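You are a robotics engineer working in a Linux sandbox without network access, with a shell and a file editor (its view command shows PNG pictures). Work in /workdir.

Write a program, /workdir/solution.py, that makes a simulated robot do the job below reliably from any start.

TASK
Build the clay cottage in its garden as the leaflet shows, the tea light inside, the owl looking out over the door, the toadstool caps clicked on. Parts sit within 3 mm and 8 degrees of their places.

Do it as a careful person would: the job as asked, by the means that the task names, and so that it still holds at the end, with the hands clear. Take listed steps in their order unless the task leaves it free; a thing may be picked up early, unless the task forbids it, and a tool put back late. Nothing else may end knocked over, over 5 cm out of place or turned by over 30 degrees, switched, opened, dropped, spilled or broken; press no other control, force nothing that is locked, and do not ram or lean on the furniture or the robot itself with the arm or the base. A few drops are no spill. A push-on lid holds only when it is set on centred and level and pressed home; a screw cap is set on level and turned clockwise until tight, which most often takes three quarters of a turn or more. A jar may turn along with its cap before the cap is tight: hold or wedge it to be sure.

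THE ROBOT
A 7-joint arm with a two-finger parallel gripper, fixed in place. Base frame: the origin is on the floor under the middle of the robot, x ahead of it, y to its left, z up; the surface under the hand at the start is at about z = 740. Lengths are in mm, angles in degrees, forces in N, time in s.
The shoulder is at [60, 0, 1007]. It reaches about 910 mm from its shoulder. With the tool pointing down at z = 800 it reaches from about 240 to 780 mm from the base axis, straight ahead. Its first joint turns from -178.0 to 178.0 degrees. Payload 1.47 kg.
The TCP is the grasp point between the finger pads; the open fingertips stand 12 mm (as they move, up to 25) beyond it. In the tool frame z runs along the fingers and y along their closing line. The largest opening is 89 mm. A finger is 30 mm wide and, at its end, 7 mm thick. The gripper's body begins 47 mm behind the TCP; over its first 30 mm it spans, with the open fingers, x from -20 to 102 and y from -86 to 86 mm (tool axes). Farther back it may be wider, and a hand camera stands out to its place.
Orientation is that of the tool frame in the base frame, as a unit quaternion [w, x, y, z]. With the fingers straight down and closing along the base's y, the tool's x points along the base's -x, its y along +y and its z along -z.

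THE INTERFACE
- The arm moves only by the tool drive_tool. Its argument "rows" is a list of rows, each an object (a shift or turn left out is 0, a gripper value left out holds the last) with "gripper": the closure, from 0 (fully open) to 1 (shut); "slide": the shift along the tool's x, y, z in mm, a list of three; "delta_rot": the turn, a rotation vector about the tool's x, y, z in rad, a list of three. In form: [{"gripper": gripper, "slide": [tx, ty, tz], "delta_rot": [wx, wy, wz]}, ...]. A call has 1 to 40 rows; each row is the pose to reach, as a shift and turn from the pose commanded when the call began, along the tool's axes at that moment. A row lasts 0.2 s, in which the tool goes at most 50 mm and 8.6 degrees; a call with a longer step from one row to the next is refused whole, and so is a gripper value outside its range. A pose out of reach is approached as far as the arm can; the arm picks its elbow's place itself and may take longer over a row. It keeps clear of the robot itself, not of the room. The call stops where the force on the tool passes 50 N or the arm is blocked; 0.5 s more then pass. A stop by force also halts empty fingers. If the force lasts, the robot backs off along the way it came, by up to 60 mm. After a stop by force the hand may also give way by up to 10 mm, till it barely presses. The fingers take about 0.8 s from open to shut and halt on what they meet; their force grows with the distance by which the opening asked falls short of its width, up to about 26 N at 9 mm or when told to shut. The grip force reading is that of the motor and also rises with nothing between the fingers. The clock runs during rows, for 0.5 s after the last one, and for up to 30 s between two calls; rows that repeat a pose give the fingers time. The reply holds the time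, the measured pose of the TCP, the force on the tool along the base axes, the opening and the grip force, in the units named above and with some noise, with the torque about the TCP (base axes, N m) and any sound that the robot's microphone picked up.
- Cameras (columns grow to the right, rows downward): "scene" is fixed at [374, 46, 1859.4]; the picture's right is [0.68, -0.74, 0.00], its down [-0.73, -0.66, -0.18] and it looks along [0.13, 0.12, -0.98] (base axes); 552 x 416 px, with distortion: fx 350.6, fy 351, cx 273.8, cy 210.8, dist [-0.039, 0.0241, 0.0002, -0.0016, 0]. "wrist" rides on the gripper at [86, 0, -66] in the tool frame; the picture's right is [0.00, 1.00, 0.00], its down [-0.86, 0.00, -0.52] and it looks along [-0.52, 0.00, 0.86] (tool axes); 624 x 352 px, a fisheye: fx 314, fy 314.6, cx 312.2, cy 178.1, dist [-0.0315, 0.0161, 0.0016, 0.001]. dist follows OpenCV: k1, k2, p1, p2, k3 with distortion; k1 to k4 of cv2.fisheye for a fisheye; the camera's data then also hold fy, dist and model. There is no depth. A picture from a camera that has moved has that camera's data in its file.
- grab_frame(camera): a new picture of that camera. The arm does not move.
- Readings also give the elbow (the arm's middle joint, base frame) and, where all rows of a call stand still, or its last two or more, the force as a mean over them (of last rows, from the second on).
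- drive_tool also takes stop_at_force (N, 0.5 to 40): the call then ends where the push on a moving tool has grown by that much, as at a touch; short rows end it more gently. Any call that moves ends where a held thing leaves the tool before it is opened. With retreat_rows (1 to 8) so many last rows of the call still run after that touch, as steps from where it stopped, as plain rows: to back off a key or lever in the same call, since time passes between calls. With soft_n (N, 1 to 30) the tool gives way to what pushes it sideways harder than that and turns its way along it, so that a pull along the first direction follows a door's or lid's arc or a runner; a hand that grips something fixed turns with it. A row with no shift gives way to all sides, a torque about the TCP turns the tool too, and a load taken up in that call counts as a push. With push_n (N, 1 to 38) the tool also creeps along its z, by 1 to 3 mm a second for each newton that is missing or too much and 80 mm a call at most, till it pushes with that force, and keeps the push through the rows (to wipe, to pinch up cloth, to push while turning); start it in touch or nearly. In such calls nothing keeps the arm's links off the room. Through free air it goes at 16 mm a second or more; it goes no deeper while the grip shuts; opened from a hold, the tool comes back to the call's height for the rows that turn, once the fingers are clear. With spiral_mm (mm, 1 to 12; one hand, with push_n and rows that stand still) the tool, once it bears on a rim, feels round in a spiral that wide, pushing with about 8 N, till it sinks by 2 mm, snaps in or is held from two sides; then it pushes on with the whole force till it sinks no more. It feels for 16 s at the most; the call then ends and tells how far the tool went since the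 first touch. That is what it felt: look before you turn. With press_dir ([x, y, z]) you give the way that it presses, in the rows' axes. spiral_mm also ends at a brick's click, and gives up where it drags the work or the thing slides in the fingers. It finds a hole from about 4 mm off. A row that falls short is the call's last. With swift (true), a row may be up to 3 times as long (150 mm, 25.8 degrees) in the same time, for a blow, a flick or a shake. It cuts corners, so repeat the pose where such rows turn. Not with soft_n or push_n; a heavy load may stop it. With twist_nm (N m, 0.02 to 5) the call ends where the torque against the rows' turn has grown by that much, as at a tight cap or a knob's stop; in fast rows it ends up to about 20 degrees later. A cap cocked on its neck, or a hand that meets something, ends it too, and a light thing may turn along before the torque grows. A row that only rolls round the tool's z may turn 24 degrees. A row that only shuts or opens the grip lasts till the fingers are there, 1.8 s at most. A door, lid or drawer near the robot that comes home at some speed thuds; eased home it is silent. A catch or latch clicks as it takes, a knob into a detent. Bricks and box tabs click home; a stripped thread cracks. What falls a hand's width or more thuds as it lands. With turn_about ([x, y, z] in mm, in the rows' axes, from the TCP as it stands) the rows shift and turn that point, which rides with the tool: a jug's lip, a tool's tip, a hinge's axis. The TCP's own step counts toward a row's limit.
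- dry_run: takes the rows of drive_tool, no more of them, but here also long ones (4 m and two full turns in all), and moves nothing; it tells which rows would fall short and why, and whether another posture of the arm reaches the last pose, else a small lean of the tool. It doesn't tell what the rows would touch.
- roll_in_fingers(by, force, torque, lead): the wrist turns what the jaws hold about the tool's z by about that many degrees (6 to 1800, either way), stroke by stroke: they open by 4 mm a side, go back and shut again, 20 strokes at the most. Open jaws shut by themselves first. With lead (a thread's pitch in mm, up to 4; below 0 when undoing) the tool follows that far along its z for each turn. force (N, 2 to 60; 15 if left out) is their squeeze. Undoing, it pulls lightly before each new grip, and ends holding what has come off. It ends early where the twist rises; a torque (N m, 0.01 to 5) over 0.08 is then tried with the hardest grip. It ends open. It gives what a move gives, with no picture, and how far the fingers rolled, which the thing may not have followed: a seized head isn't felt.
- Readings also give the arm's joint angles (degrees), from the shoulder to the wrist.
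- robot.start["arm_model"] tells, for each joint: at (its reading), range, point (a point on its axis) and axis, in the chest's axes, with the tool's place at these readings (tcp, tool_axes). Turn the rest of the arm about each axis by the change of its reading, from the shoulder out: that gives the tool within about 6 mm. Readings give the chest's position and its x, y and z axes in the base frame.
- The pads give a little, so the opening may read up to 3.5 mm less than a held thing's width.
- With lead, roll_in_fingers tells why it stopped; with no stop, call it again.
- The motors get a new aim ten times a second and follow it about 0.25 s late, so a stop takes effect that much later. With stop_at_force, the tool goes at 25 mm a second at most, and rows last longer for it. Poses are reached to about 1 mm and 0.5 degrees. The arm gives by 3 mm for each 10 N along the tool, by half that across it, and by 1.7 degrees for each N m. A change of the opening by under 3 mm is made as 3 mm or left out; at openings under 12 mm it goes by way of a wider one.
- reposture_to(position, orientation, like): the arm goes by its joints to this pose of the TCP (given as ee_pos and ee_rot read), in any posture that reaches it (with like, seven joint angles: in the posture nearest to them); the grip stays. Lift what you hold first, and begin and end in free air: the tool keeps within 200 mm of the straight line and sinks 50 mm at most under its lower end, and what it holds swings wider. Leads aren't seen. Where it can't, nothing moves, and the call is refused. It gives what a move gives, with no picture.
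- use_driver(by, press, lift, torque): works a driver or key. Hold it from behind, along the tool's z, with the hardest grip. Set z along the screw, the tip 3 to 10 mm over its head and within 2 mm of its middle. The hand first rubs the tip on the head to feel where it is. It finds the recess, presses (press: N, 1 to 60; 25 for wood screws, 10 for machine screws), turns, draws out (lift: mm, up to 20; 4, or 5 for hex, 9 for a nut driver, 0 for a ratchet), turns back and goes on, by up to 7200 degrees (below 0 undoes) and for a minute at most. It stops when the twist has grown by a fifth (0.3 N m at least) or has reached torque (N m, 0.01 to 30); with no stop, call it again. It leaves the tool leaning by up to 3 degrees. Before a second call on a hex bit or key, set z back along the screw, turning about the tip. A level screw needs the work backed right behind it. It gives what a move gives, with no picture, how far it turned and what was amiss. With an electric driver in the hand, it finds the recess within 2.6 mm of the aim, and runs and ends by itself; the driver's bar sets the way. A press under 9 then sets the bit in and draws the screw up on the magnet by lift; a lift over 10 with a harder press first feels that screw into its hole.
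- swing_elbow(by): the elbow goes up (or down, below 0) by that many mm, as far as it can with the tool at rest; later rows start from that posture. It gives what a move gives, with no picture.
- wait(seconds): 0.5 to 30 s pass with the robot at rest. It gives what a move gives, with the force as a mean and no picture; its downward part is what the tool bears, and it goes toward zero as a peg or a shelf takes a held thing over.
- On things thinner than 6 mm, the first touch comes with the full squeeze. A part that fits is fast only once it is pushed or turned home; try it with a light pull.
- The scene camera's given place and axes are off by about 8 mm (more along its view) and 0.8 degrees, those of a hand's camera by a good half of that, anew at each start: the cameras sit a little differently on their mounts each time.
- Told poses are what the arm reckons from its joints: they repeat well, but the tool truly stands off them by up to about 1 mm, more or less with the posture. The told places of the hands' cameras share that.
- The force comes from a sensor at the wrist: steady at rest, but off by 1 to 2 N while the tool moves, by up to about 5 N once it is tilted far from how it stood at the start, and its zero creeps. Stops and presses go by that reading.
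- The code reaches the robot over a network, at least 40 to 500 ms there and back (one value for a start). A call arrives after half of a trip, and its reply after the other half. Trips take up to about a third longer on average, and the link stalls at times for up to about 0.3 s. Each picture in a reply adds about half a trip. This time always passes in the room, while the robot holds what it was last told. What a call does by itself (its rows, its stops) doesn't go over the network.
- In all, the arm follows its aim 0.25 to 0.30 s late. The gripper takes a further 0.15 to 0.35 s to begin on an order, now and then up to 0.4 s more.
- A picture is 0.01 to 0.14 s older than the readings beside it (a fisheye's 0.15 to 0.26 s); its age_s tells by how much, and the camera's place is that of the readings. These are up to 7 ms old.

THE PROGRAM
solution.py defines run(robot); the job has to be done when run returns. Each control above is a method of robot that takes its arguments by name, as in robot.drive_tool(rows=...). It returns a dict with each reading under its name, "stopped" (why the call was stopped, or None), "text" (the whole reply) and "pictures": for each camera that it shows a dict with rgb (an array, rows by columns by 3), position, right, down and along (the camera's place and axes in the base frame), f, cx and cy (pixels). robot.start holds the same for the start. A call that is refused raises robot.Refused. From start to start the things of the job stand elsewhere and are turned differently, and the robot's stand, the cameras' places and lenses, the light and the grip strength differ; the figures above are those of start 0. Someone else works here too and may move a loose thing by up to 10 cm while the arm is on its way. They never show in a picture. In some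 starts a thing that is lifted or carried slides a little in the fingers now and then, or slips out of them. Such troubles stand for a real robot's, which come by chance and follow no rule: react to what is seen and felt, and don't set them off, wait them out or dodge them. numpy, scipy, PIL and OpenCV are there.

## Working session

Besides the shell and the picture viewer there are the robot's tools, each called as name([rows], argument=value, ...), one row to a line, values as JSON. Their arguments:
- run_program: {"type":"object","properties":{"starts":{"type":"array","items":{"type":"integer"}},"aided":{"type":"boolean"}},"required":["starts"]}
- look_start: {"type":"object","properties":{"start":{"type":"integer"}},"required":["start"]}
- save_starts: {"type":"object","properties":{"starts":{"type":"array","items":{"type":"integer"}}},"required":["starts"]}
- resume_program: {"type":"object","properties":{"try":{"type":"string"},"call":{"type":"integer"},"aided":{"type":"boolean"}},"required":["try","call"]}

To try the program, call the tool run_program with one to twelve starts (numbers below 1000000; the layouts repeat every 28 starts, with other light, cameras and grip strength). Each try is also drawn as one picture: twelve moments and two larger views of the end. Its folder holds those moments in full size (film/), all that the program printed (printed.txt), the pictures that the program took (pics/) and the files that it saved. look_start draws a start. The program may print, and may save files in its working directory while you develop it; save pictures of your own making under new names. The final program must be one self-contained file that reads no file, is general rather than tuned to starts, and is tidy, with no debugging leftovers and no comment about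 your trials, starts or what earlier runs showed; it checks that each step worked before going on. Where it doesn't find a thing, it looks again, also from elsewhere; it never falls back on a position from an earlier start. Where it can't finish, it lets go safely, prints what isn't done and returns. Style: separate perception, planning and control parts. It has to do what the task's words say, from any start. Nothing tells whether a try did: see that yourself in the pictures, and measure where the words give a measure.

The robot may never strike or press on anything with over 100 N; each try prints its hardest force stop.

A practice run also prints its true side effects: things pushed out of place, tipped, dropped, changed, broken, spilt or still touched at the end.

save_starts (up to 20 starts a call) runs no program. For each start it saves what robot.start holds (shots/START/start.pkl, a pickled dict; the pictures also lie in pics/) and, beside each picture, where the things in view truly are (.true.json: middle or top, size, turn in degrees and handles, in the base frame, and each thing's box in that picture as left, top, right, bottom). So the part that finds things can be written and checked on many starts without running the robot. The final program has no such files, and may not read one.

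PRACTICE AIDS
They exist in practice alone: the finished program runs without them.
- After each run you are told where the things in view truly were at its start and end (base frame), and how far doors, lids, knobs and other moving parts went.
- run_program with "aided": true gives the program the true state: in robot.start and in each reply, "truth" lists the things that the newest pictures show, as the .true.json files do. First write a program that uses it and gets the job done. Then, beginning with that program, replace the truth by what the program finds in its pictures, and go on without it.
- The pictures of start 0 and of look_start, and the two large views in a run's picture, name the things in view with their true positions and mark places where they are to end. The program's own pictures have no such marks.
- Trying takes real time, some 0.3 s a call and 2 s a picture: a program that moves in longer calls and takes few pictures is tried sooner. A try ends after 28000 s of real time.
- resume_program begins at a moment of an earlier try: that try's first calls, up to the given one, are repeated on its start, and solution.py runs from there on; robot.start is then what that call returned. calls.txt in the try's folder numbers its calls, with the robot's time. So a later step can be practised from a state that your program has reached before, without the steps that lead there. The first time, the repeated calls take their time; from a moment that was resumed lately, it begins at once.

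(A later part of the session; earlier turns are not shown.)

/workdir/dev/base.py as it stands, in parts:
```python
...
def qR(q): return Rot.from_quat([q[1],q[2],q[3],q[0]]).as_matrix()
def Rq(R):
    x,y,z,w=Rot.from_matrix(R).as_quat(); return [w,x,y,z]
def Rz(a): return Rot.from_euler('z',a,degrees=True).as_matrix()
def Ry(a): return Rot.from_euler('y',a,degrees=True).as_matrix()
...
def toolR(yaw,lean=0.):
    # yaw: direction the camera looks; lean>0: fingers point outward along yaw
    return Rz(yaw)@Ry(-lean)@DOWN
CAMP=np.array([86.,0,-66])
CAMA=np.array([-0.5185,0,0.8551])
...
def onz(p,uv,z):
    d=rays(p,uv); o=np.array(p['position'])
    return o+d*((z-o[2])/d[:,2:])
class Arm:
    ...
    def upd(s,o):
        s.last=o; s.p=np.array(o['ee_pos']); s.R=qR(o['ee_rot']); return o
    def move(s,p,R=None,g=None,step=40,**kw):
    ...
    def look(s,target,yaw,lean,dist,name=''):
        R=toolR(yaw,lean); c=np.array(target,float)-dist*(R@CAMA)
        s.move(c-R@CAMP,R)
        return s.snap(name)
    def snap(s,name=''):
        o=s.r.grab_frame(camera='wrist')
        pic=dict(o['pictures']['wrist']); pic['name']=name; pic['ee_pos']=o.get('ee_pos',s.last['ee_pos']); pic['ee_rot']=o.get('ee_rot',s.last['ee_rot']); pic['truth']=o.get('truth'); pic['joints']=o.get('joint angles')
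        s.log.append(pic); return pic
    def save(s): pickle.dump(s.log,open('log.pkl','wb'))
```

View /workdir/v/all1.png

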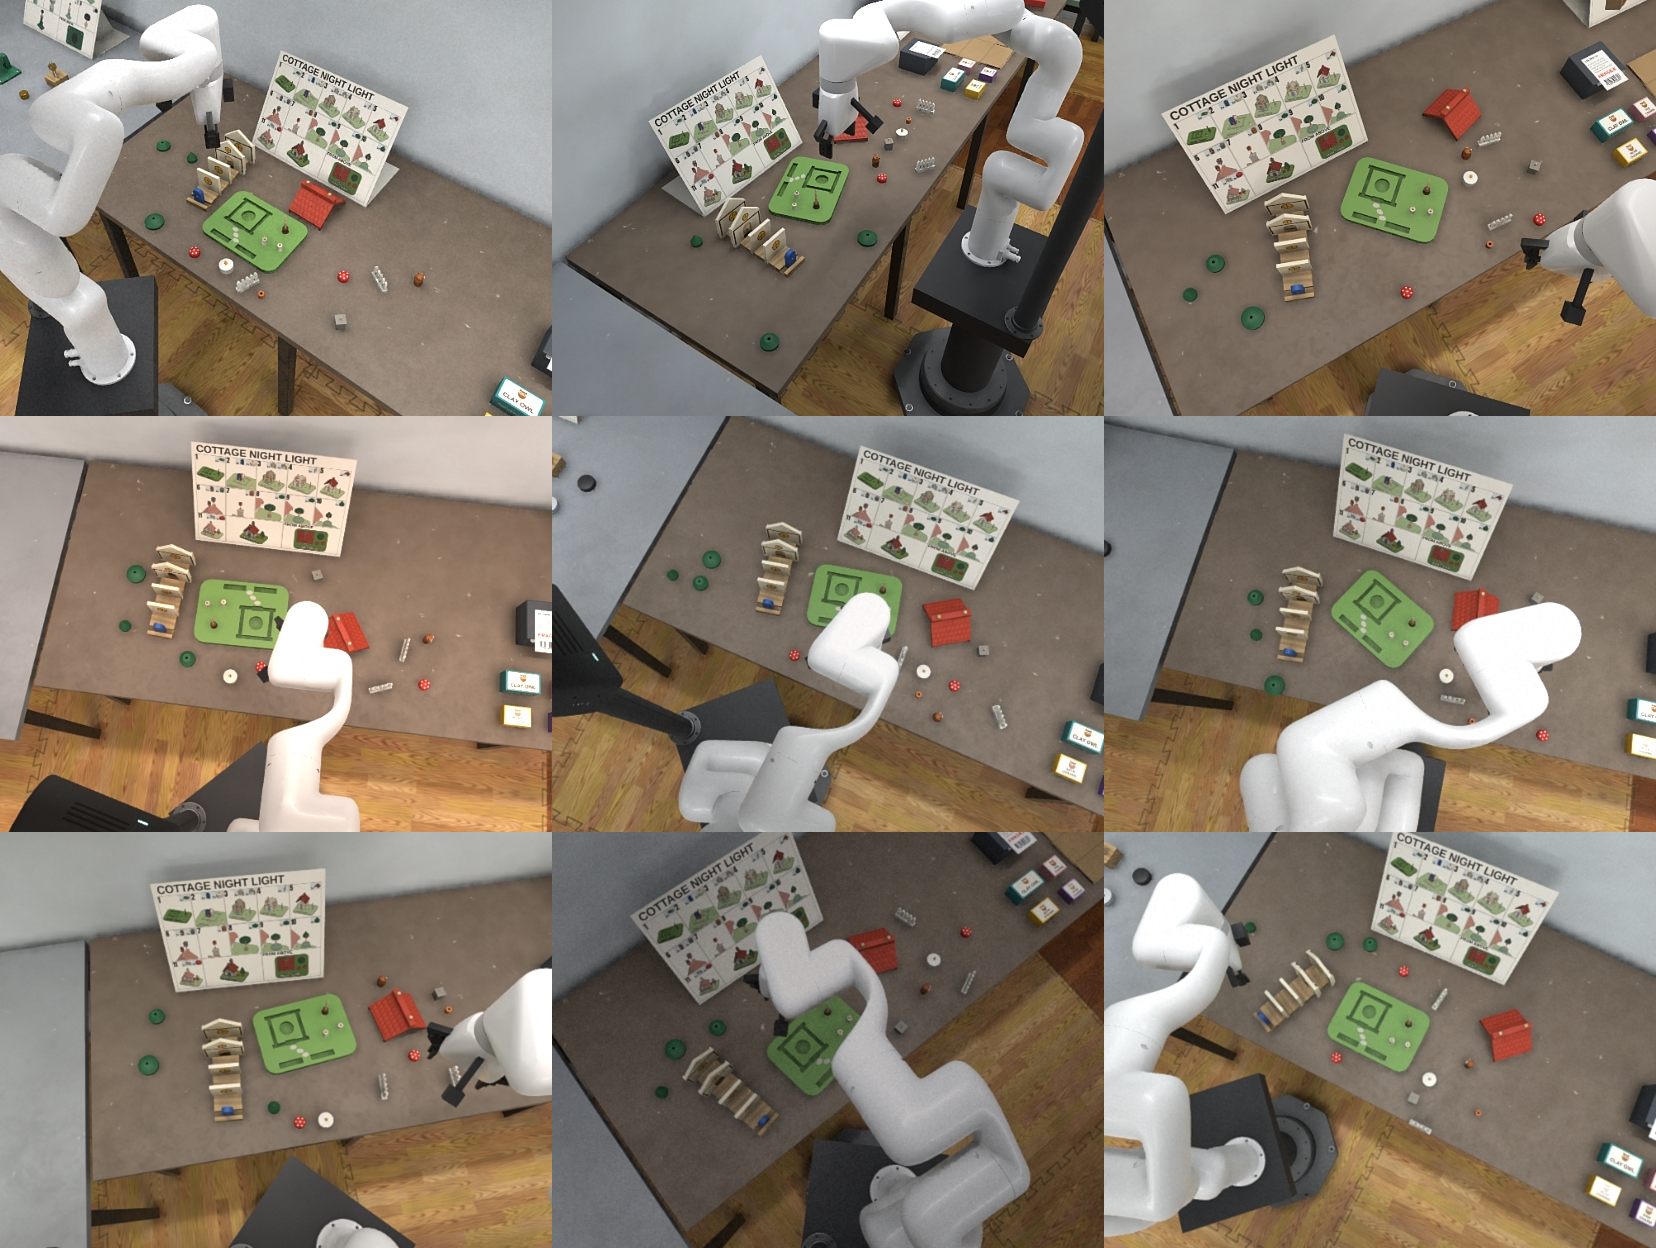

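```bash
cd /workdir; cat > dev/ex1.py <<'EOF'

def run(robot):
    a=Arm(robot)
    print(robot.start.keys())
    b0=np.array([477,545,742.]); b1=np.array([818,302,742.]); t0=np.array([565,672,1000.])
    a.move([400,300,1000],toolR(54.5,0))
    for v in (0.68,0.42,0.22):
        for u in (0.2,0.5,0.8) if v!=0.42 else (0.8,0.5,0.2):
            tg=b0+u*(b1-b0)+v*(t0-b0)
            a.look(tg,54.5,25 if v>0.3 else 15,170,'leaf')
    a.move([450,300,950],toolR(45,0))
    # plate
    for yaw in (46,136,-44):
        a.look([410,351,750],yaw,-20,230,'plate')
    a.look([410,351,750],46,10,230,'plate')
    a.move([400,400,1000],toolR(45,0))
    for yaw,lean in ((27,0),(27,20),(-63,5),(117,5)):
        a.look([290,585,790],yaw,lean,230,'rack')
    a.move([400,300,1000],toolR(45,0))
    for tg in ([604,355,755],[654,276,755],[658,201,755],[565,74,755]):
        a.look(tg,20,10,150,'part')
    a.move([560,100,1000],toolR(0,0))
    for yaw,lean in ((0,0),(59,15),(-31,15)):
        a.look([674,40,790],yaw,lean,200,'roof')
    a.move([400,200,1000],toolR(0,0))
    a.look([230,320,750],55,0,160,'part')
    a.move([150,450,1000],toolR(80,0))
    a.look([70,540,750],80,0,170,'part')
    a.save()
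EOF
cat dev/base.py dev/ex1.py > solution.py
```

```text
(no output)
```

run_program(starts=[1], aided=true)

```text
start 1: the program ran to its end; ended at 74 s after 59 calls; force stops 0; side effects: none; picture: runs/004_start1/film.png
truly, at the start (base frame, mm): garden plate middle [410.0, 351.0, 780.0], turned -44.0 degrees; electric tea light middle [604.0, 355.0, 758.0], turned 139.0 degrees; cottage door middle [194.0, 536.0, 773.0], turned -63.0 degrees; doorway gable middle [335.0, 609.0, 802.0], turned -63.0 degrees; cottage side wall middle [240.0, 560.0, 782.0], turned -63.0 degrees; window gable middle [381.0, 633.0, 802.0], turned -63.0 degrees; cottage side wall middle [286.0, 584.0, 782.0], turned -63.0 degrees; cottage roof middle [674.0, 40.0, 783.0], turned -31.0 degrees; chimney middle [654.0, 276.0, 759.0], turned 113.0 degrees; chimney pot middle [251.0, 283.0, 748.0], turned -88.0 degrees; little owl middle [658.0, 201.0, 759.0], turned 3.0 degrees; large fir tier middle [49.0, 585.0, 750.0], turned -61.0 degrees; medium fir tier middle [206.0, 350.0, 750.0], turned -139.0 degrees; small fir tier middle [85.0, 489.0, 757.0], turned -33.0 degrees; picket fence middle [565.0, 74.0, 759.0], turned -140.0 degrees; picket fence middle [643.0, -87.0, 759.0], turned -71.0 degrees
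truly, at the end (base frame, mm): garden plate middle [410.0, 351.0, 780.0], turned -44.0 degrees; electric tea light middle [604.0, 355.0, 758.0], turned 139.0 degrees; cottage door middle [194.0, 536.0, 773.0], turned -63.0 degrees; doorway gable middle [335.0, 609.0, 802.0], turned -63.0 degrees; cottage side wall middle [240.0, 560.0, 782.0], turned -63.0 degrees; window gable middle [381.0, 633.0, 802.0], turned -63.0 degrees; cottage side wall middle [286.0, 584.0, 782.0], turned -63.0 degrees; cottage roof middle [674.0, 40.0, 783.0], turned -31.0 degrees; chimney middle [654.0, 276.0, 759.0], turned 113.0 degrees; chimney pot middle [251.0, 283.0, 748.0], turned -88.0 degrees; little owl middle [658.0, 201.0, 759.0], turned 3.0 degrees; large fir tier middle [49.0, 585.0, 750.0], turned -61.0 degrees; medium fir tier middle [206.0, 350.0, 750.0], turned -139.0 degrees; small fir tier middle [85.0, 489.0, 757.0], turned -33.0 degrees; picket fence middle [565.0, 74.0, 759.0], turned -140.0 degrees; picket fence middle [643.0, -87.0, 759.0], turned -71.0 degrees
dict_keys(['stopped', 'text', 'time_s', 'ee_pos', 'ee_rot', 'force', 'torque', 'opening', 'grasp_force', 'joint angles', 'elbow', 'chest position', 'chest axes', 'truth', 'pictures', 'arm_model'])
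move [ 400  300 1000] err 2.1 None
move [584. 554. 988.] err 96.3 None
move [687. 481. 988.] err 152.7 None
move [789. 408. 988.] err 243.7 None
move [766. 375. 921.] err 93.0 None
move [664. 448. 921.] err 24.5 None
move [562. 521. 921.] err 98.9 None
move [551. 506. 875.] err 108.5 None
move [654. 433. 875.] err 59.3 None
move [756. 360. 875.] err 151.7 None
move [400. 360. 884.] err 17.8 None
move [260. 570. 921.] err 158.0 None
move [222. 551. 901.] err 167.1 None
move [270. 625. 917.] err 187.6 None
move [310. 545. 917.] err 104.4 None
move [601. 354. 818.] err 2.1 None
move [651.   2. 887.] err 14.3 None
move [232. 322. 821.] err 2.0 None
move [ 150  450 1000] err 2.1 None
move [ 70. 538. 829.] err 167.9 None
```

```bash
cd /workdir; ls runs/004_start1 runs/004_start1/pics | head -30; head -c 1500 runs/004_start1/calls.txt; cat > dev/mont.py <<'EOF'
import sys,pickle,cv2,numpy as np
def montage(ims,cols,path,scale=1):
    h=max(i.shape[0] for i in ims); w=max(i.shape[1] for i in ims)
    ims=[cv2.copyMakeBorder(i,0,h-i.shape[0],0,w-i.shape[1],cv2.BORDER_CONSTANT) for i in ims]
    while len(ims)%cols: ims.append(np.zeros_like(ims[0]))
    m=np.vstack([np.hstack(ims[r:r+cols]) for r in range(0,len(ims),cols)])
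    if scale!=1: m=cv2.resize(m,None,fx=scale,fy=scale,interpolation=cv2.INTER_CUBIC if scale>1 else cv2.INTER_AREA)
    cv2.imwrite(path,m)
if __name__=='__main__':
    L=pickle.load(open(sys.argv[1]+'/log.pkl','rb'))
    idx=eval(sys.argv[2]); cols=int(sys.argv[3]); sc=float(sys.argv[4]) if len(sys.argv)>4 else 1
    ims=[]
    for i in idx:
        im=L[i]['rgb'][:,:,::-1].copy(); cv2.putText(im,str(i),(2,14),0,0.5,(0,255,255),1); ims.append(im)
    montage(ims,cols,'v/m.png',sc)
EOF
python3 -c "
import pickle,numpy as np
L=pickle.load(open('runs/004_start1/log.pkl','rb'))
for i,p in enumerate(L): print(i,p['name'],p['ee_pos'],p['joints'],p['age_s'])
"; python3 dev/mont.py runs/004_start1 "range(9)" 3
```

```text
runs/004_start1:
calls.txt
film
film.png
log.pkl
pics
printed.txt
solution.py

runs/004_start1/pics:
000_scene.json
000_scene.png
000_wrist.json
000_wrist.png
004_wrist.json
004_wrist.png
006_wrist.json
006_wrist.png
008_wrist.json
008_wrist.png
011_wrist.json
011_wrist.png
013_wrist.json
013_wrist.png
015_wrist.json
015_wrist.png
018_wrist.json
018_wrist.png
020_wrist.json
020_wrist.png
1 2.9 s drive_tool
2 5.3 s drive_tool
3 5.5 s grab_frame
4 6.8 s drive_tool
5 7.1 s grab_frame
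6 8.3 s drive_tool
7 8.6 s grab_frame
8 10.6 s drive_tool
9 10.9 s grab_frame
10 12.3 s drive_tool
11 12.6 s grab_frame
12 14.0 s drive_tool
13 14.3 s grab_frame
14 15.6 s drive_tool
15 15.9 s grab_frame
16 17.1 s drive_tool
17 17.5 s grab_frame
18 18.7 s drive_tool
19 19.0 s grab_frame
20 21.4 s drive_tool
21 22.8 s drive_tool
22 23.1 s grab_frame
23 24.5 s drive_tool
24 24.8 s grab_frame
25 28.4 s drive_tool
26 28.7 s grab_frame
27 32.1 s drive_tool
28 32.4 s grab_frame
29 35.0 s drive_tool
30 36.4 s drive_tool
31 36.7 s grab_frame
32 38.7 s drive_tool
33 39.0 s grab_frame
34 40.2 s drive_tool
35 40.5 s grab_frame
36 41.7 s drive_tool
37 42.0 s grab_frame
38 44.1 s drive_tool
39 46.3 s drive_tool
40 46.6 s grab_frame
41 48.4 s drive_tool
42 48.7 s grab_frame
43 50.2 s drive_tool
44 50.5 s grab_frame
45 53.1 s drive_tool
46 53.5 s grab_frame
47 55.4 s drive_tool
48 57.9 s drive_tool
49 58.2 s grab_frame
50 60.6 s drive_tool
51 60.9 s grab_frame
52 63.6 s drive_tool
53 63.9 s grab_frame
54 67.3 s drive_tool
55 69.5 s drive_tool
56 69.8 s grab_frame
57 72.2 s drive_tool
58 73.5 s drive_tool
59 73.8 s grab_frame
0 leaf [529.5, 474.8, 991.9] None 0.248
1 leaf [534.2, 474.1, 992.0] None 0.255
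2 leaf [553.0, 468.5, 993.1] None 0.235
3 leaf [683.4, 408.9, 947.1] None 0.261
4 leaf [673.0, 428.9, 933.7] None 0.258
5 leaf [637.2, 457.6, 929.5] None 0.254
6 leaf [633.7, 458.6, 927.4] None 0.231
7 leaf [635.1, 457.4, 925.6] None 0.232
8 leaf [643.3, 449.7, 922.8] None 0.259
9 plate [419.4, 359.7, 884.4] None 0.261
10 plate [418.1, 359.5, 883.9] None 0.248
11 plate [419.1, 341.3, 884.5] None 0.24
12 plate [372.3, 311.6, 873.0] None 0.233
13 rack [354.6, 455.1, 974.5] None 0.258
14 rack [345.8, 461.0, 969.6] None 0.247
15 rack [346.7, 461.9, 970.0] None 0.231
16 rack [347.0, 463.1, 970.0] None 0.245
17 part [603.3, 354.7, 818.5] None 0.242
18 part [650.7, 274.6, 816.8] None 0.252
19 part [655.7, 200.8, 818.1] None 0.262
20 part [563.3, 73.9, 819.0] None 0.256
21 roof [656.5, 39.4, 895.8] None 0.23
22 roof [652.9, 15.9, 890.1] None 0.252
23 roof [636.6, 62.6, 886.9] None 0.259
24 part [230.3, 321.4, 821.7] None 0.238
25 part [134.6, 466.7, 966.8] None 0.23
```

View /workdir/v/m.png

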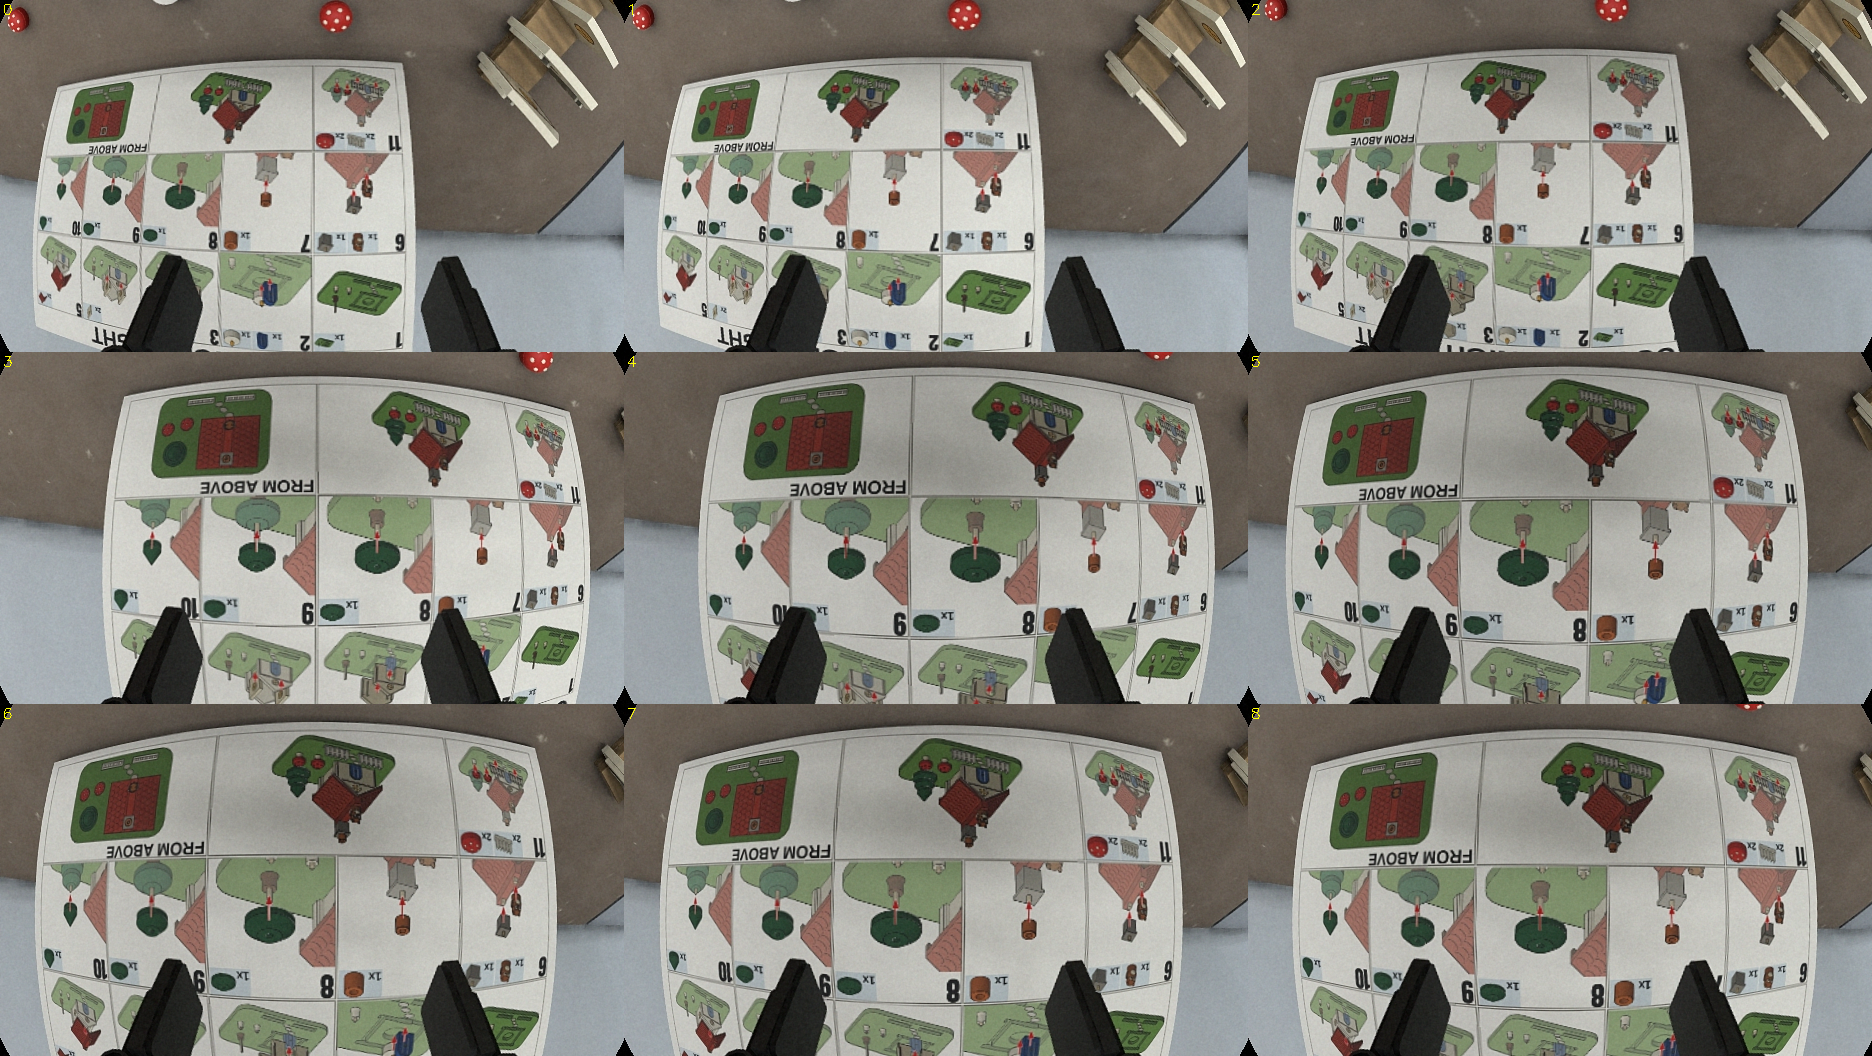

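```bash
cd /workdir; python3 dev/mont.py runs/004_start1 "[9,10,11,12,17,18,19,20,21,22,23,24]" 3
```

```text
(no output)
```

View /workdir/v/m.png

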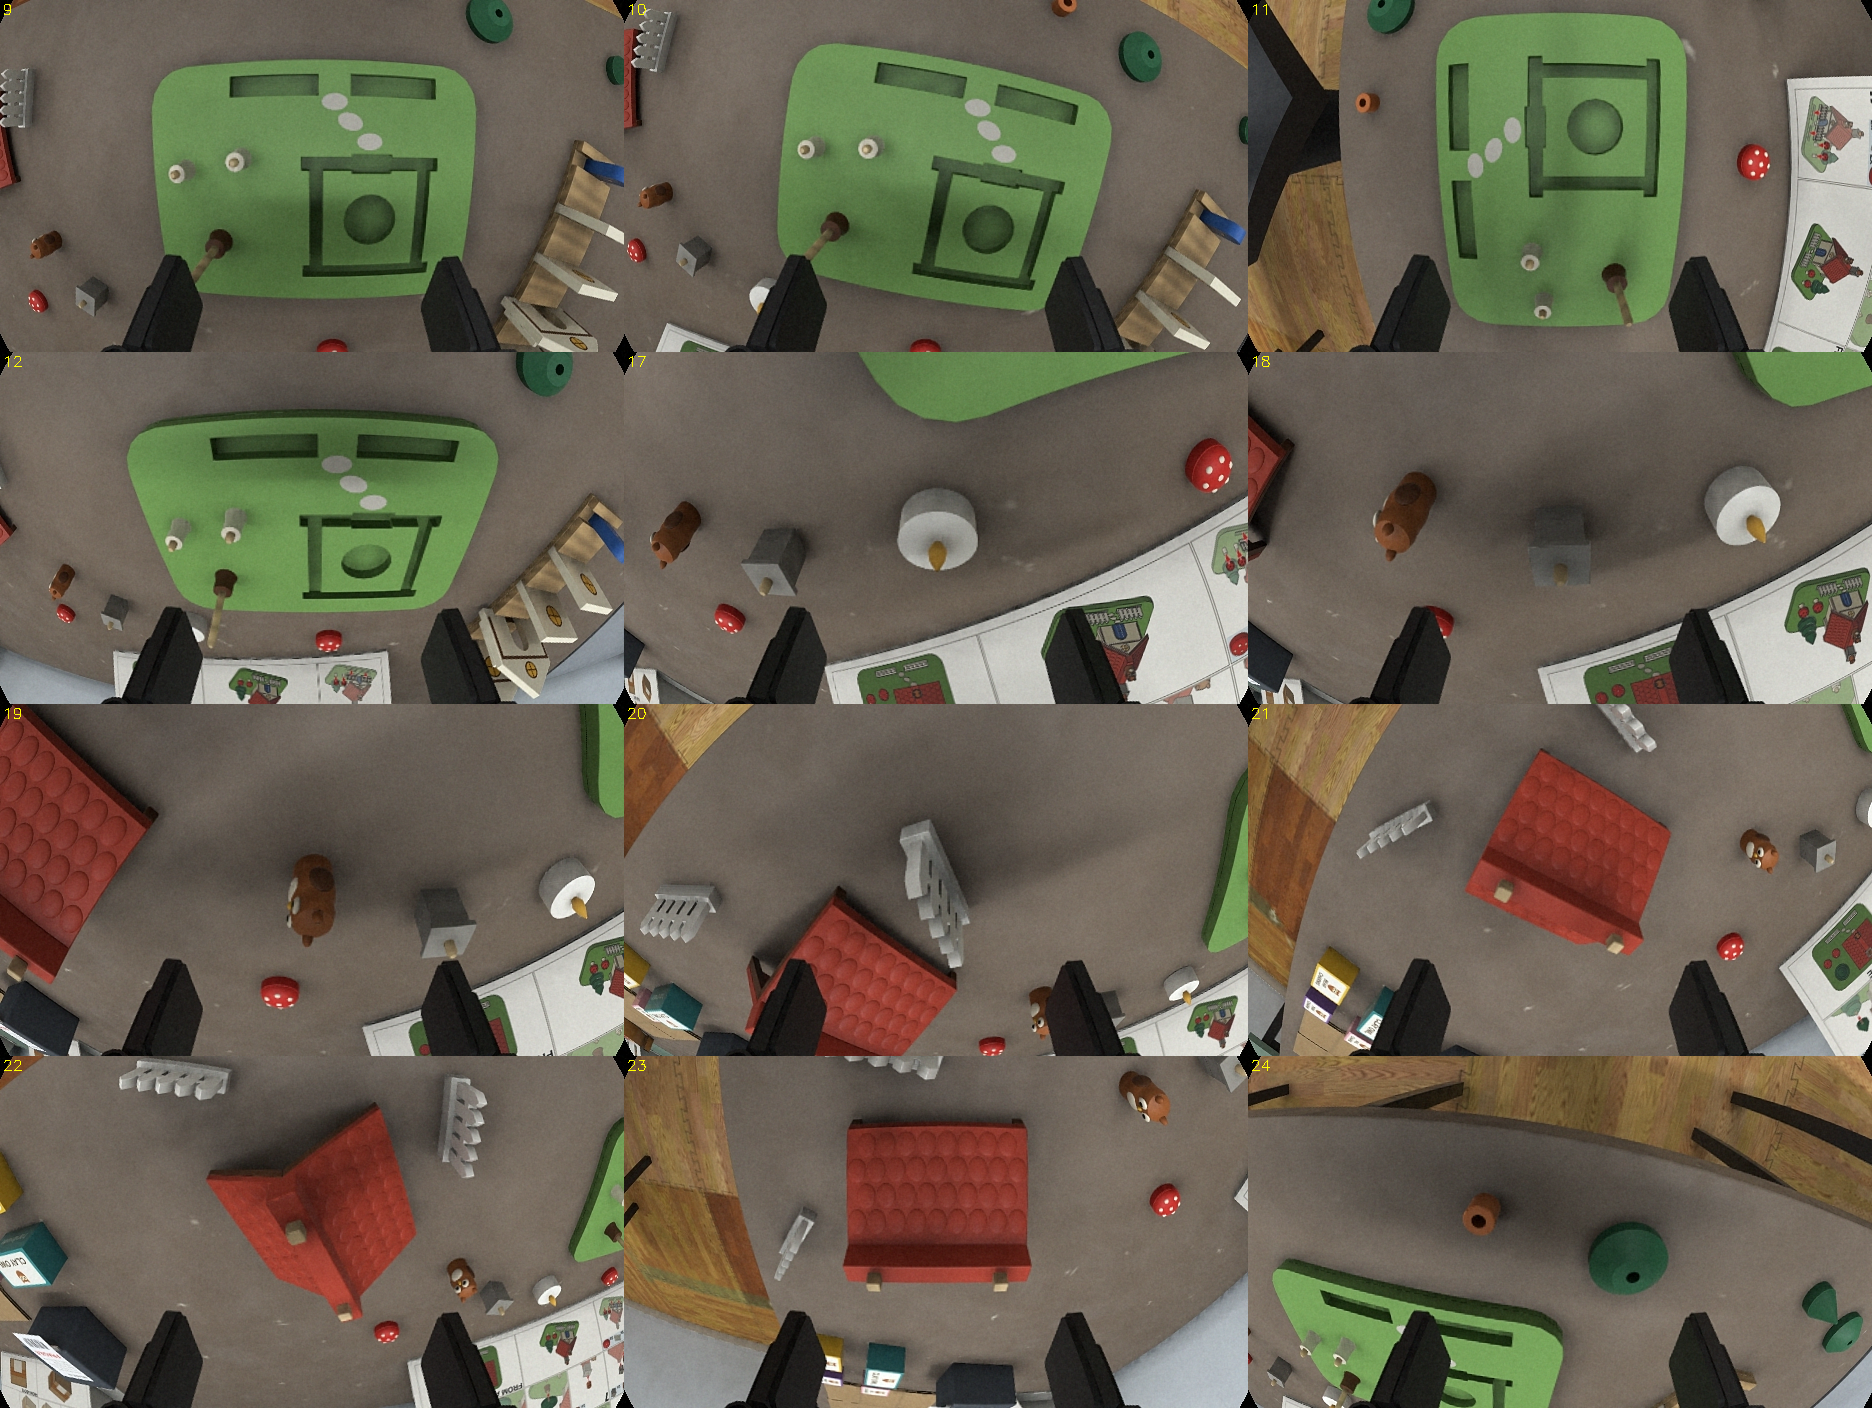

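```bash
cd /workdir; pip list 2>/dev/null | head -40; which gcc cc g++; python3 -c "
import sys; sys.path.insert(0,'dev')
from base import *
np.set_printoptions(precision=2,suppress=True,linewidth=150)
for i in (0,1,2,7,12):
    s=pickle.load(open(f'shots/{i}/start.pkl','rb'))
    m=s['arm_model']; P=np.array(m['point']); A=np.array(m['axis']); at=np.array(m['at']); tcp=np.array(m['tcp']); T=np.array(m['tool_axes']).T
    for j in range(6,-1,-1):
        R=Rot.from_rotvec(A[j]*np.radians(-at[j])).as_matrix()
        P[j+1:]=(P[j+1:]-P[j])@R.T+P[j]; A[j+1:]=A[j+1:]@R.T; tcp=R@(tcp-P[j])+P[j]; T=R@T
    print(np.hstack([P,A])); print(tcp,T.ravel(), m['range'])
    w=s['pictures']['wrist']; R=qR(s['ee_rot']); print(R.T@(w['position']-np.array(s['ee_pos'])), R.T@w['along'], w['cx'],w['cy'],w['fy'],w['dist'])
"; cat runs/004_start1/pics/004_wrist.json
```

```text
[[ 60.     0.     0.     0.     0.     1.  ]
 [ 60.     0.     0.     0.     1.     0.  ]
 [ 60.02  -0.04 292.98  -0.     0.     1.  ]
 [112.49   0.04 293.02   0.     1.     0.  ]
 [ 35.02  -0.   635.54  -0.     0.     1.  ]
 [ 35.02  -0.   635.54   0.     1.    -0.  ]
 [-40.97   0.01 732.45  -0.    -0.     1.  ]]
[-40.97   0.01 882.25] [-1. -0. -0.  0. -1. -0. -0. -0.  1.] [[-175.0, 175.0], [-116.0, 118.0], [-175.0, 175.0], [-3.0, 181.0], [-175.0, 175.0], [-95.0, 178.0], [-175.0, 175.0]]
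[ 86.7   0.  -66.2] [-0.52  0.    0.86] 312.2 178.1 314.6 [-0.03  0.02  0.    0.  ]
[[ 60.     0.     0.     0.     0.     1.  ]
 [ 60.     0.     0.     0.     1.     0.  ]
 [ 59.98   0.04 293.05  -0.    -0.     1.  ]
 [112.48  -0.01 292.96   0.     1.    -0.  ]
 [ 34.9   -0.03 635.48  -0.     0.     1.  ]
 [ 34.9   -0.03 635.48  -0.     1.    -0.  ]
 [-41.04  -0.05 732.48  -0.    -0.     1.  ]]
[-41.15  -0.12 882.28] [-1.  0. -0. -0. -1. -0. -0. -0.  1.] [[-175.0, 175.0], [-116.0, 118.0], [-175.0, 175.0], [-3.0, 181.0], [-175.0, 175.0], [-95.0, 178.0], [-175.0, 175.0]]
[ 86.8   0.1 -66.4] [-0.52  0.    0.86] 312.2 178.1 314.6 [-0.03  0.02  0.    0.  ]
[[ 60.     0.     0.     0.     0.     1.  ]
 [ 60.     0.     0.     0.     1.     0.  ]
 [ 59.99   0.04 292.97   0.     0.     1.  ]
 [112.5    0.04 293.     0.     1.     0.  ]
 [ 35.04   0.02 635.54   0.    -0.     1.  ]
 [ 35.04   0.02 635.54   0.     1.     0.  ]
 [-41.     0.04 732.51  -0.    -0.     1.  ]]
[-40.98   0.09 882.31] [-1. -0. -0.  0. -1. -0. -0.  0.  1.] [[-175.0, 175.0], [-116.0, 118.0], [-175.0, 175.0], [-3.0, 181.0], [-175.0, 175.0], [-95.0, 178.0], [-175.0, 175.0]]
[ 86.    -0.27 -66.  ] [-0.52 -0.    0.86] 312.2 178.1 314.6 [-0.03  0.02  0.    0.  ]
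[[ 60.     0.     0.     0.     0.     1.  ]
 [ 60.     0.     0.    -0.     1.     0.  ]
 [ 59.95  -0.03 292.97  -0.     0.     1.  ]
 [112.46  -0.01 292.98  -0.     1.    -0.  ]
 [ 34.85  -0.04 635.53  -0.    -0.     1.  ]
 [ 34.85  -0.04 635.53  -0.     1.     0.  ]
 [-41.1   -0.07 732.53  -0.     0.     1.  ]]
[-41.04  -0.11 882.33] [-1.  0. -0. -0. -1.  0. -0.  0.  1.] [[-175.0, 175.0], [-116.0, 118.0], [-175.0, 175.0], [-3.0, 181.0], [-175.0, 175.0], [-95.0, 178.0], [-175.0, 175.0]]
[ 87.    0.1 -65.9] [-0.52 -0.    0.86] 312.2 178.1 314.6 [-0.03  0.02  0.    0.  ]
[[ 60.     0.     0.     0.     0.     1.  ]
 [ 60.     0.     0.    -0.     1.     0.  ]
 [ 60.01  -0.04 293.02  -0.     0.     1.  ]
 [112.56   0.04 293.04  -0.     1.     0.  ]
 [ 35.07  -0.08 635.54  -0.    -0.     1.  ]
 [ 35.07  -0.08 635.54  -0.     1.     0.  ]
 [-40.92  -0.06 732.61   0.    -0.     1.  ]]
[-40.95  -0.02 882.41] [-1.  0.  0. -0. -1. -0.  0. -0.  1.] [[-175.0, 175.0], [-116.0, 118.0], [-175.0, 175.0], [-3.0, 181.0], [-175.0, 175.0], [-95.0, 178.0], [-175.0, 175.0]]
[ 86.4  -0.5 -66.4] [-0.52 -0.    0.86] 312.2 178.1 314.6 [-0.03  0.02  0.    0.  ]
{"position": [469.5, 391.7, 1029.5], "right": [-0.8135, 0.5816, 0.0016], "down": [0.3845, 0.5356, 0.752], "along": [0.4364, 0.6123, -0.6593], "f": 314.0, "cx": 312.2, "cy": 178.1, "fy": 314.6, "dist": [-0.0315, 0.0161, 0.0016, 0.001], "model": "fisheye", "age_s": 0.248}which: no gcc in (/usr/local/sbin:/usr/local/bin:/usr/sbin:/usr/bin:/sbin:/bin)
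which: no cc in (/usr/local/sbin:/usr/local/bin:/usr/sbin:/usr/bin:/sbin:/bin)
which: no g++ in (/usr/local/sbin:/usr/local/bin:/usr/sbin:/usr/bin:/sbin:/bin)
```

```bash
cd /workdir; python3 -c "
import sys; sys.path.insert(0,'dev')
from base import *
np.set_printoptions(precision=2,suppress=True,linewidth=150)
L=pickle.load(open('runs/004_start1/log.pkl','rb'))
for w in L[::2]:
    R=qR(w['ee_rot']); C=np.array([w['right'],w['down'],w['along']]).T
    C0=np.array([[0,1,0],[-0.8551,0,-0.5185],[-0.5185,0,0.8551]]).T
    print(R.T@(w['position']-np.array(w['ee_pos'])), Rot.from_matrix(C0.T@R.T@C).as_rotvec(degrees=True))
print(L[10]['truth'][0])
import pkgutil; print([m.name for m in pkgutil.iter_modules() if 'site-packages' in str(getattr(m.module_finder,'path',''))])
"
```

```text
[ 86.45   0.51 -66.67] [-0.03  0.03  0.03]
[ 86.66  -0.59 -66.  ] [ 0.04 -0.1   0.16]
[ 86.37   0.56 -66.14] [ 0.07 -0.05  0.2 ]
[ 86.12   0.28 -66.25] [0.16 0.16 0.3 ]
[ 87.15   0.5  -66.02] [ 0.05 -0.08  0.04]
[ 86.52   0.51 -65.98] [0.02 0.09 0.17]
[ 86.69   0.85 -66.54] [ 0.09 -0.02  0.08]
[ 86.53   0.43 -66.42] [0.01 0.19 0.11]
[ 86.88   0.31 -65.97] [ 0.1   0.04 -0.01]
[ 86.98   0.66 -66.24] [ 0.08 -0.03  0.07]
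[ 86.99  -0.07 -66.15] [0.15 0.14 0.13]
[ 86.5    0.62 -66.15] [0.15 0.11 0.11]
[ 86.73   0.79 -65.56] [-0.07  0.14  0.21]
{'name': 'garden plate', 'centre': [410.0, 351.0, 780.0], 'size': [250.0, 184.0, 80.0], 'yaw': -44.0, 'tilt': 0, 'foot_top_z': [740.0, 820.0]}
['OpenGL', 'PIL', 'absl', 'etils', 'fsspec', 'glfw', 'importlib_resources', 'mujoco', 'numpy', 'scipy', 'typing_extensions', 'zipp']
```

```bash
cd /workdir; cat > dev/base2.py <<'EOF'

JP=np.array([[60,0,0],[60,0,0],[60,0,293],[112.5,0,293],[35,0,635.5],[35,0,635.5],[-41,0,732.5]],float)+[0,0,1007]
JA=np.array([[0,0,1],[0,1,0]]*3+[[0,0,1]],float)
TCP0=np.array([-41,0,882.3+1007]); R0=np.diag([-1.,-1,1])
LIM=np.array([[-175,175],[-116,118],[-175,175],[-3,181],[-175,175],[-95,178],[-175,175]],float)
def fk(q):
    R=np.eye(3); t=np.zeros(3); P=[];A=[]
    for j in range(7):
        P.append(R@JP[j]+t); A.append(R@JA[j])
        c,s=np.cos(np.radians(q[j])),np.sin(np.radians(q[j]))
        r=np.array([[c,-s,0],[s,c,0],[0,0,1]]) if j%2==0 else np.array([[c,0,s],[0,1,0],[-s,0,c]])
        t=t+R@(JP[j]-r@JP[j]); R=R@r
    return R@TCP0+t,R@R0,np.array(P),np.array(A)
def wrap(a): return (a+180)%360-180
def ik(p,R):
    w=p-246.8*R[:,2]; az=np.degrees(np.arctan2(w[1],w[0]-60)); yaw=np.degrees(np.arctan2(-R[0,1],R[1,1]))
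    q=np.array([az,20,0,80,0,80,wrap(az-yaw-180)]); free=[0,1,3,4,5,6]
    for _ in range(40):
        t,Q,P,A=fk(q); e=np.r_[p-t,200*Rot.from_matrix(R@Q.T).as_rotvec()]
        if np.abs(e).max()<0.05:
            q[6]=wrap(q[6]); ok=np.linalg.norm(P[4]-P[0])<638 and np.all(q>LIM[:,0]+4) and np.all(q<LIM[:,1]-4)
            return q if ok else None
        J=np.vstack([np.cross(A,t-P).T,200*A.T])[:,free]
        d=np.degrees(np.linalg.solve(J.T@J+25*np.eye(6),J.T@e)); q[free]+=d*min(1,25/np.abs(d).max())
    return None
class Arm2(Arm):
    def rows(s,poses,g=None,still=2,**kw):
        poses=list(poses)+[poses[-1]]*still
        for i in range(0,len(poses),40):
            rows=[dict(slide=list(s.R.T@(p-s.p)),delta_rot=list(Rot.from_matrix(s.R.T@R).as_rotvec())) for p,R in poses[i:i+40]]
            if g is not None:
                for r in rows: r['gripper']=g
            o=s.upd(s.r.drive_tool(rows=rows,**kw))
        return o
    def go(s,p,R,zs=None):
        p=np.array(p,float); q1=ik(p,R)
        if q1 is None: print('no ik',np.round(p)); return False
        if zs is not None and s.p[2]<zs: s.move([s.p[0],s.p[1],zs])
        top=np.array([p[0],p[1],max(p[2],zs or 0)]); q2=ik(top,R)
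        if q2 is None: print('no ik top',np.round(p)); return False
        try: s.upd(s.r.reposture_to(position=list(top),orientation=Rq(R),like=list(q2)))
        except s.r.Refused as e: print('refused',e); return False
        s.move(p,R); s.rows([(p,R)],still=2)
        return True
    def look(s,target,yaw,lean,dist,name='',zs=None,off=0):
        R=toolR(yaw,lean); c=np.array(target,float)-dist*(R@Ry(-off)@CAMA)
        if s.go(c-R@CAMP,R,zs): 
            pic=s.snap(name); pic['joints']=s.last['joint angles']; return pic
EOF
cat > dev/ex2.py <<'EOF'

def run(robot):
    a=Arm2(robot)
    T={t['name']:t for t in robot.start['truth']}
    pl=T['garden plate']; c=np.array(pl['centre'])*[1,1,0]+[0,0,750]
    for yaw in (-2,88,178,-92):
        a.look(c,yaw+pl['yaw']+180,-25,235,'plate',950)
    print(a.last['text'])
    for yaw in (45,135,-135,-45):
        a.look(c,yaw+pl['yaw'],5,200,'plate',950)
    for dx,dy in ((-50,30),(70,20),(-50,-45),(40,-45)):
        a.look(c+Rz(pl['yaw'])@[dx,dy,0],-90,-10,170,'plate',900)
    d=np.array(T['cottage door']['centre']); g=np.array(T['window gable']['centre']); ry=T['window gable']['yaw']+90
    m=(d+g)/2
    for yaw,lean in ((0,0),(90,-25),(90,15),(-90,15),(180,5),(50,15),(-50,15),(130,5),(-130,5)):
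        a.look(m,ry+yaw,lean,250,'rack',950)
    for yaw,lean in ((-15,25),(60,20),(-60,20),(-90,0)):
        a.look(d,ry+yaw,lean,165,'door',950)
    a.save()
EOF
cat dev/base.py dev/base2.py dev/ex2.py > solution.py; python3 -c "
import pickle,cv2
s=pickle.load(open('shots/20/start.pkl','rb'))
cv2.imwrite('v/s.png', cv2.resize(s['pictures']['scene']['rgb'][:,:,::-1],None,fx=2,fy=2,interpolation=cv2.INTER_CUBIC))
exec(open('solution.py').read())
print(fk(s['joint angles'])[:2],s['ee_pos'],s['joint angles'],ik(np.array(s['ee_pos']),qR(s['ee_rot'])))
"; cat shots/20/pics/000_scene.true.json | python3 -c "
import json,sys
for t in json.load(sys.stdin)['things']: print(t['name'],t['centre'],t['yaw'])"
```

```text
(array([ 424.53422866,  324.29124079, 1005.4533869 ]), array([[-9.99999835e-01, -5.71765329e-04,  4.57567912e-05],
       [-5.71765331e-04,  9.99999837e-01, -3.50645368e-08],
       [-4.57567637e-05, -6.12266779e-08, -9.99999999e-01]])) [424.8, 324.1, 1005.9] [39.3, 2.2, 2.4, 108.0, -0.1, 69.8, -138.3] [ 4.16189131e+01  2.20212357e+00  0.00000000e+00  1.07921382e+02
  9.33890387e-16  6.98764135e+01 -1.38381087e+02]
garden plate [470.0, 15.0, 780.0] -178.0
electric tea light [404.0, -442.0, 758.0] 90.0
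cottage door [397.0, 182.0, 773.0] -70.0
doorway gable [546.0, 236.0, 802.0] -70.0
cottage side wall [446.0, 200.0, 782.0] -70.0
window gable [595.0, 254.0, 802.0] -70.0
cottage side wall [495.0, 218.0, 782.0] -70.0
cottage roof [416.0, -290.0, 783.0] -134.0
chimney [409.0, -135.0, 759.0] 166.0
chimney pot [585.0, -272.0, 748.0] 92.0
little owl [328.0, -416.0, 759.0] -22.0
large fir tier [422.0, 344.0, 750.0] 21.0
medium fir tier [672.0, 382.0, 750.0] 6.0
small fir tier [324.0, 179.0, 757.0] 163.0
picket fence [624.0, -289.0, 759.0] 74.0
picket fence [499.0, -428.0, 759.0] 24.0
```

View /workdir/v/s.png

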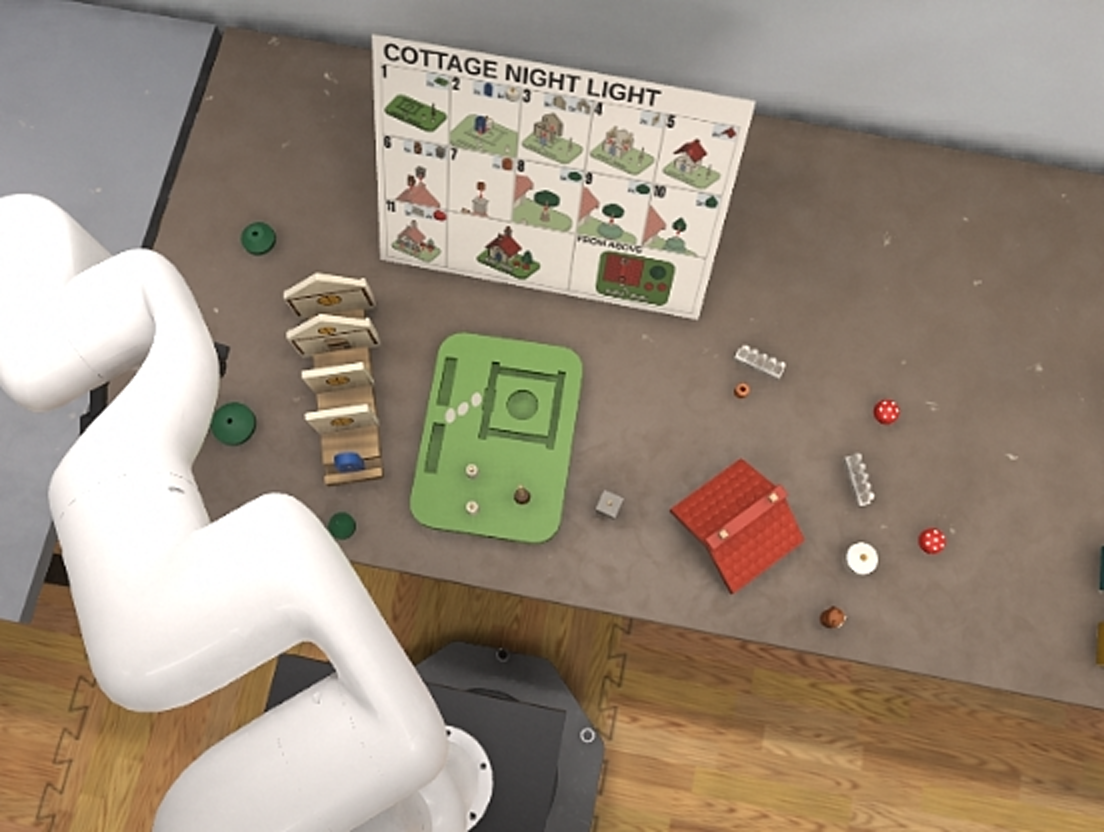

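```bash
cd /workdir; python3 - <<'EOF'
s=open('dev/ex2.py').read()
s=s.replace("    a.save()\n","""    rf=T['cottage roof']
    for yaw,lean in ((0,10),(90,30),(180,10),(-90,30),(45,10),(0,-25)):
        a.look(np.array(rf['centre'])+[0,0,5],rf['yaw']+yaw,lean,200,'roof',930)
    sc=robot.start['pictures']['scene']
    cap=onz(sc,[(887/2,411/2)],750)[0]
    fence=[t for t in robot.start['truth'] if t['name']=='picket fence' and t['centre'][0]>600][0]
    for nm,c,y0,yaws in (('chimney',T['chimney']['centre'],T['chimney']['yaw'],(0,180,135)),('owl',T['little owl']['centre'],T['little owl']['yaw'],(0,90,180,-90)),
                   ('tea',T['electric tea light']['centre'],0,(0,90,180)),('cap',cap,0,(0,90,180)),('fence',fence['centre'],fence['yaw'],(0,90,-90,-135)),('pot',T['chimney pot']['centre'],0,(10,-90,130))):
        for k,yaw in enumerate(yaws):
            a.look(c,y0+yaw,20 if k<2 else 0,170 if k<2 else 155,nm,900)
    a.go([450,200,1000],toolR(0,0),1000)
    for nm,yaws in (('large fir tier',(-45,-10,-110)),('medium fir tier',(-60,-120,0)),('small fir tier',(-10,60,120))):
        for k,yaw in enumerate(yaws):
            a.look(T[nm]['centre'],yaw,15 if k<2 else 0,175,nm,930)
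    a.save()
""")
open('dev/ex2.py','w').write(s)
EOF
cat dev/base.py dev/base2.py dev/ex2.py > solution.py
```

```text
(no output)
```

run_program(starts=[20], aided=true)

```text
start 20: the program ran to its end; ended at 431 s after 262 calls; force stops 0; side effects: none; picture: runs/005_start20/film.png
truly, at the start (base frame, mm): garden plate middle [470.0, 15.0, 780.0], turned -178.0 degrees; electric tea light middle [404.0, -442.0, 758.0], turned 90.0 degrees; cottage door middle [397.0, 182.0, 773.0], turned -70.0 degrees; doorway gable middle [546.0, 236.0, 802.0], turned -70.0 degrees; cottage side wall middle [446.0, 200.0, 782.0], turned -70.0 degrees; window gable middle [595.0, 254.0, 802.0], turned -70.0 degrees; cottage side wall middle [495.0, 218.0, 782.0], turned -70.0 degrees; cottage roof middle [416.0, -290.0, 783.0], turned -134.0 degrees; chimney middle [409.0, -135.0, 759.0], turned 166.0 degrees; chimney pot middle [585.0, -272.0, 748.0], turned 92.0 degrees; little owl middle [328.0, -416.0, 759.0], turned -22.0 degrees; large fir tier middle [422.0, 344.0, 750.0], turned 21.0 degrees; medium fir tier middle [672.0, 382.0, 750.0], turned 6.0 degrees; small fir tier middle [324.0, 179.0, 757.0], turned 163.0 degrees; picket fence middle [624.0, -289.0, 759.0], turned 74.0 degrees; picket fence middle [499.0, -428.0, 759.0], turned 24.0 degrees
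truly, at the end (base frame, mm): garden plate middle [470.0, 15.0, 780.0], turned -178.0 degrees; electric tea light middle [404.0, -442.0, 758.0], turned 90.0 degrees; cottage door middle [397.0, 182.0, 773.0], turned -70.0 degrees; doorway gable middle [546.0, 236.0, 802.0], turned -70.0 degrees; cottage side wall middle [446.0, 200.0, 782.0], turned -70.0 degrees; window gable middle [595.0, 254.0, 802.0], turned -70.0 degrees; cottage side wall middle [495.0, 218.0, 782.0], turned -70.0 degrees; cottage roof middle [416.0, -290.0, 783.0], turned -134.0 degrees; chimney middle [409.0, -135.0, 759.0], turned 166.0 degrees; chimney pot middle [585.0, -272.0, 748.0], turned 92.0 degrees; little owl middle [328.0, -416.0, 759.0], turned -22.0 degrees; large fir tier middle [422.0, 344.0, 750.0], turned 21.0 degrees; medium fir tier middle [672.0, 382.0, 750.0], turned 6.0 degrees; small fir tier middle [324.0, 179.0, 757.0], turned 163.0 degrees; picket fence middle [624.0, -289.0, 759.0], turned 74.0 degrees; picket fence middle [499.0, -428.0, 759.0], turned 24.0 degrees
no ik [495.  15. 887.]
time_s: 24.2
ee_pos: [470.1, -9.4, 887.9]
ee_rot: [-0.153, 0.69, 0.691, 0.15]
force: [0.1, 0.0, 0.1]
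mean force: [0.12, 0.03, 0.04]
torque: [-0.01, 0.02, 0.0]
opening: 88.8
grasp_force: 0.1
joint angles: [-11.5, -0.8, -1.1, 133.0, 28.9, 57.3, -120.5]
elbow: [106.9, -10.9, 1301.0]
joints allow a turn about the tool's z of: [290.0, -50.0]
chest position: [0.1, 0.1, 1006.9]
chest axes: [[1.0, 0.0, 0.0], [0.0, 1.0, 0.0], [0.0, 0.0, 1.0]]
no ik [455. 203. 935.]
no ik [ 609. -500.  824.]
no ik [ 603. -471.  817.]
no ik [ 652. -297.  833.]
move [ 581. -268. 1000.] err 2.2 None
no ik [659. 405. 830.]
no ik [685. 405. 830.]
no ik [667. 382. 834.]
```

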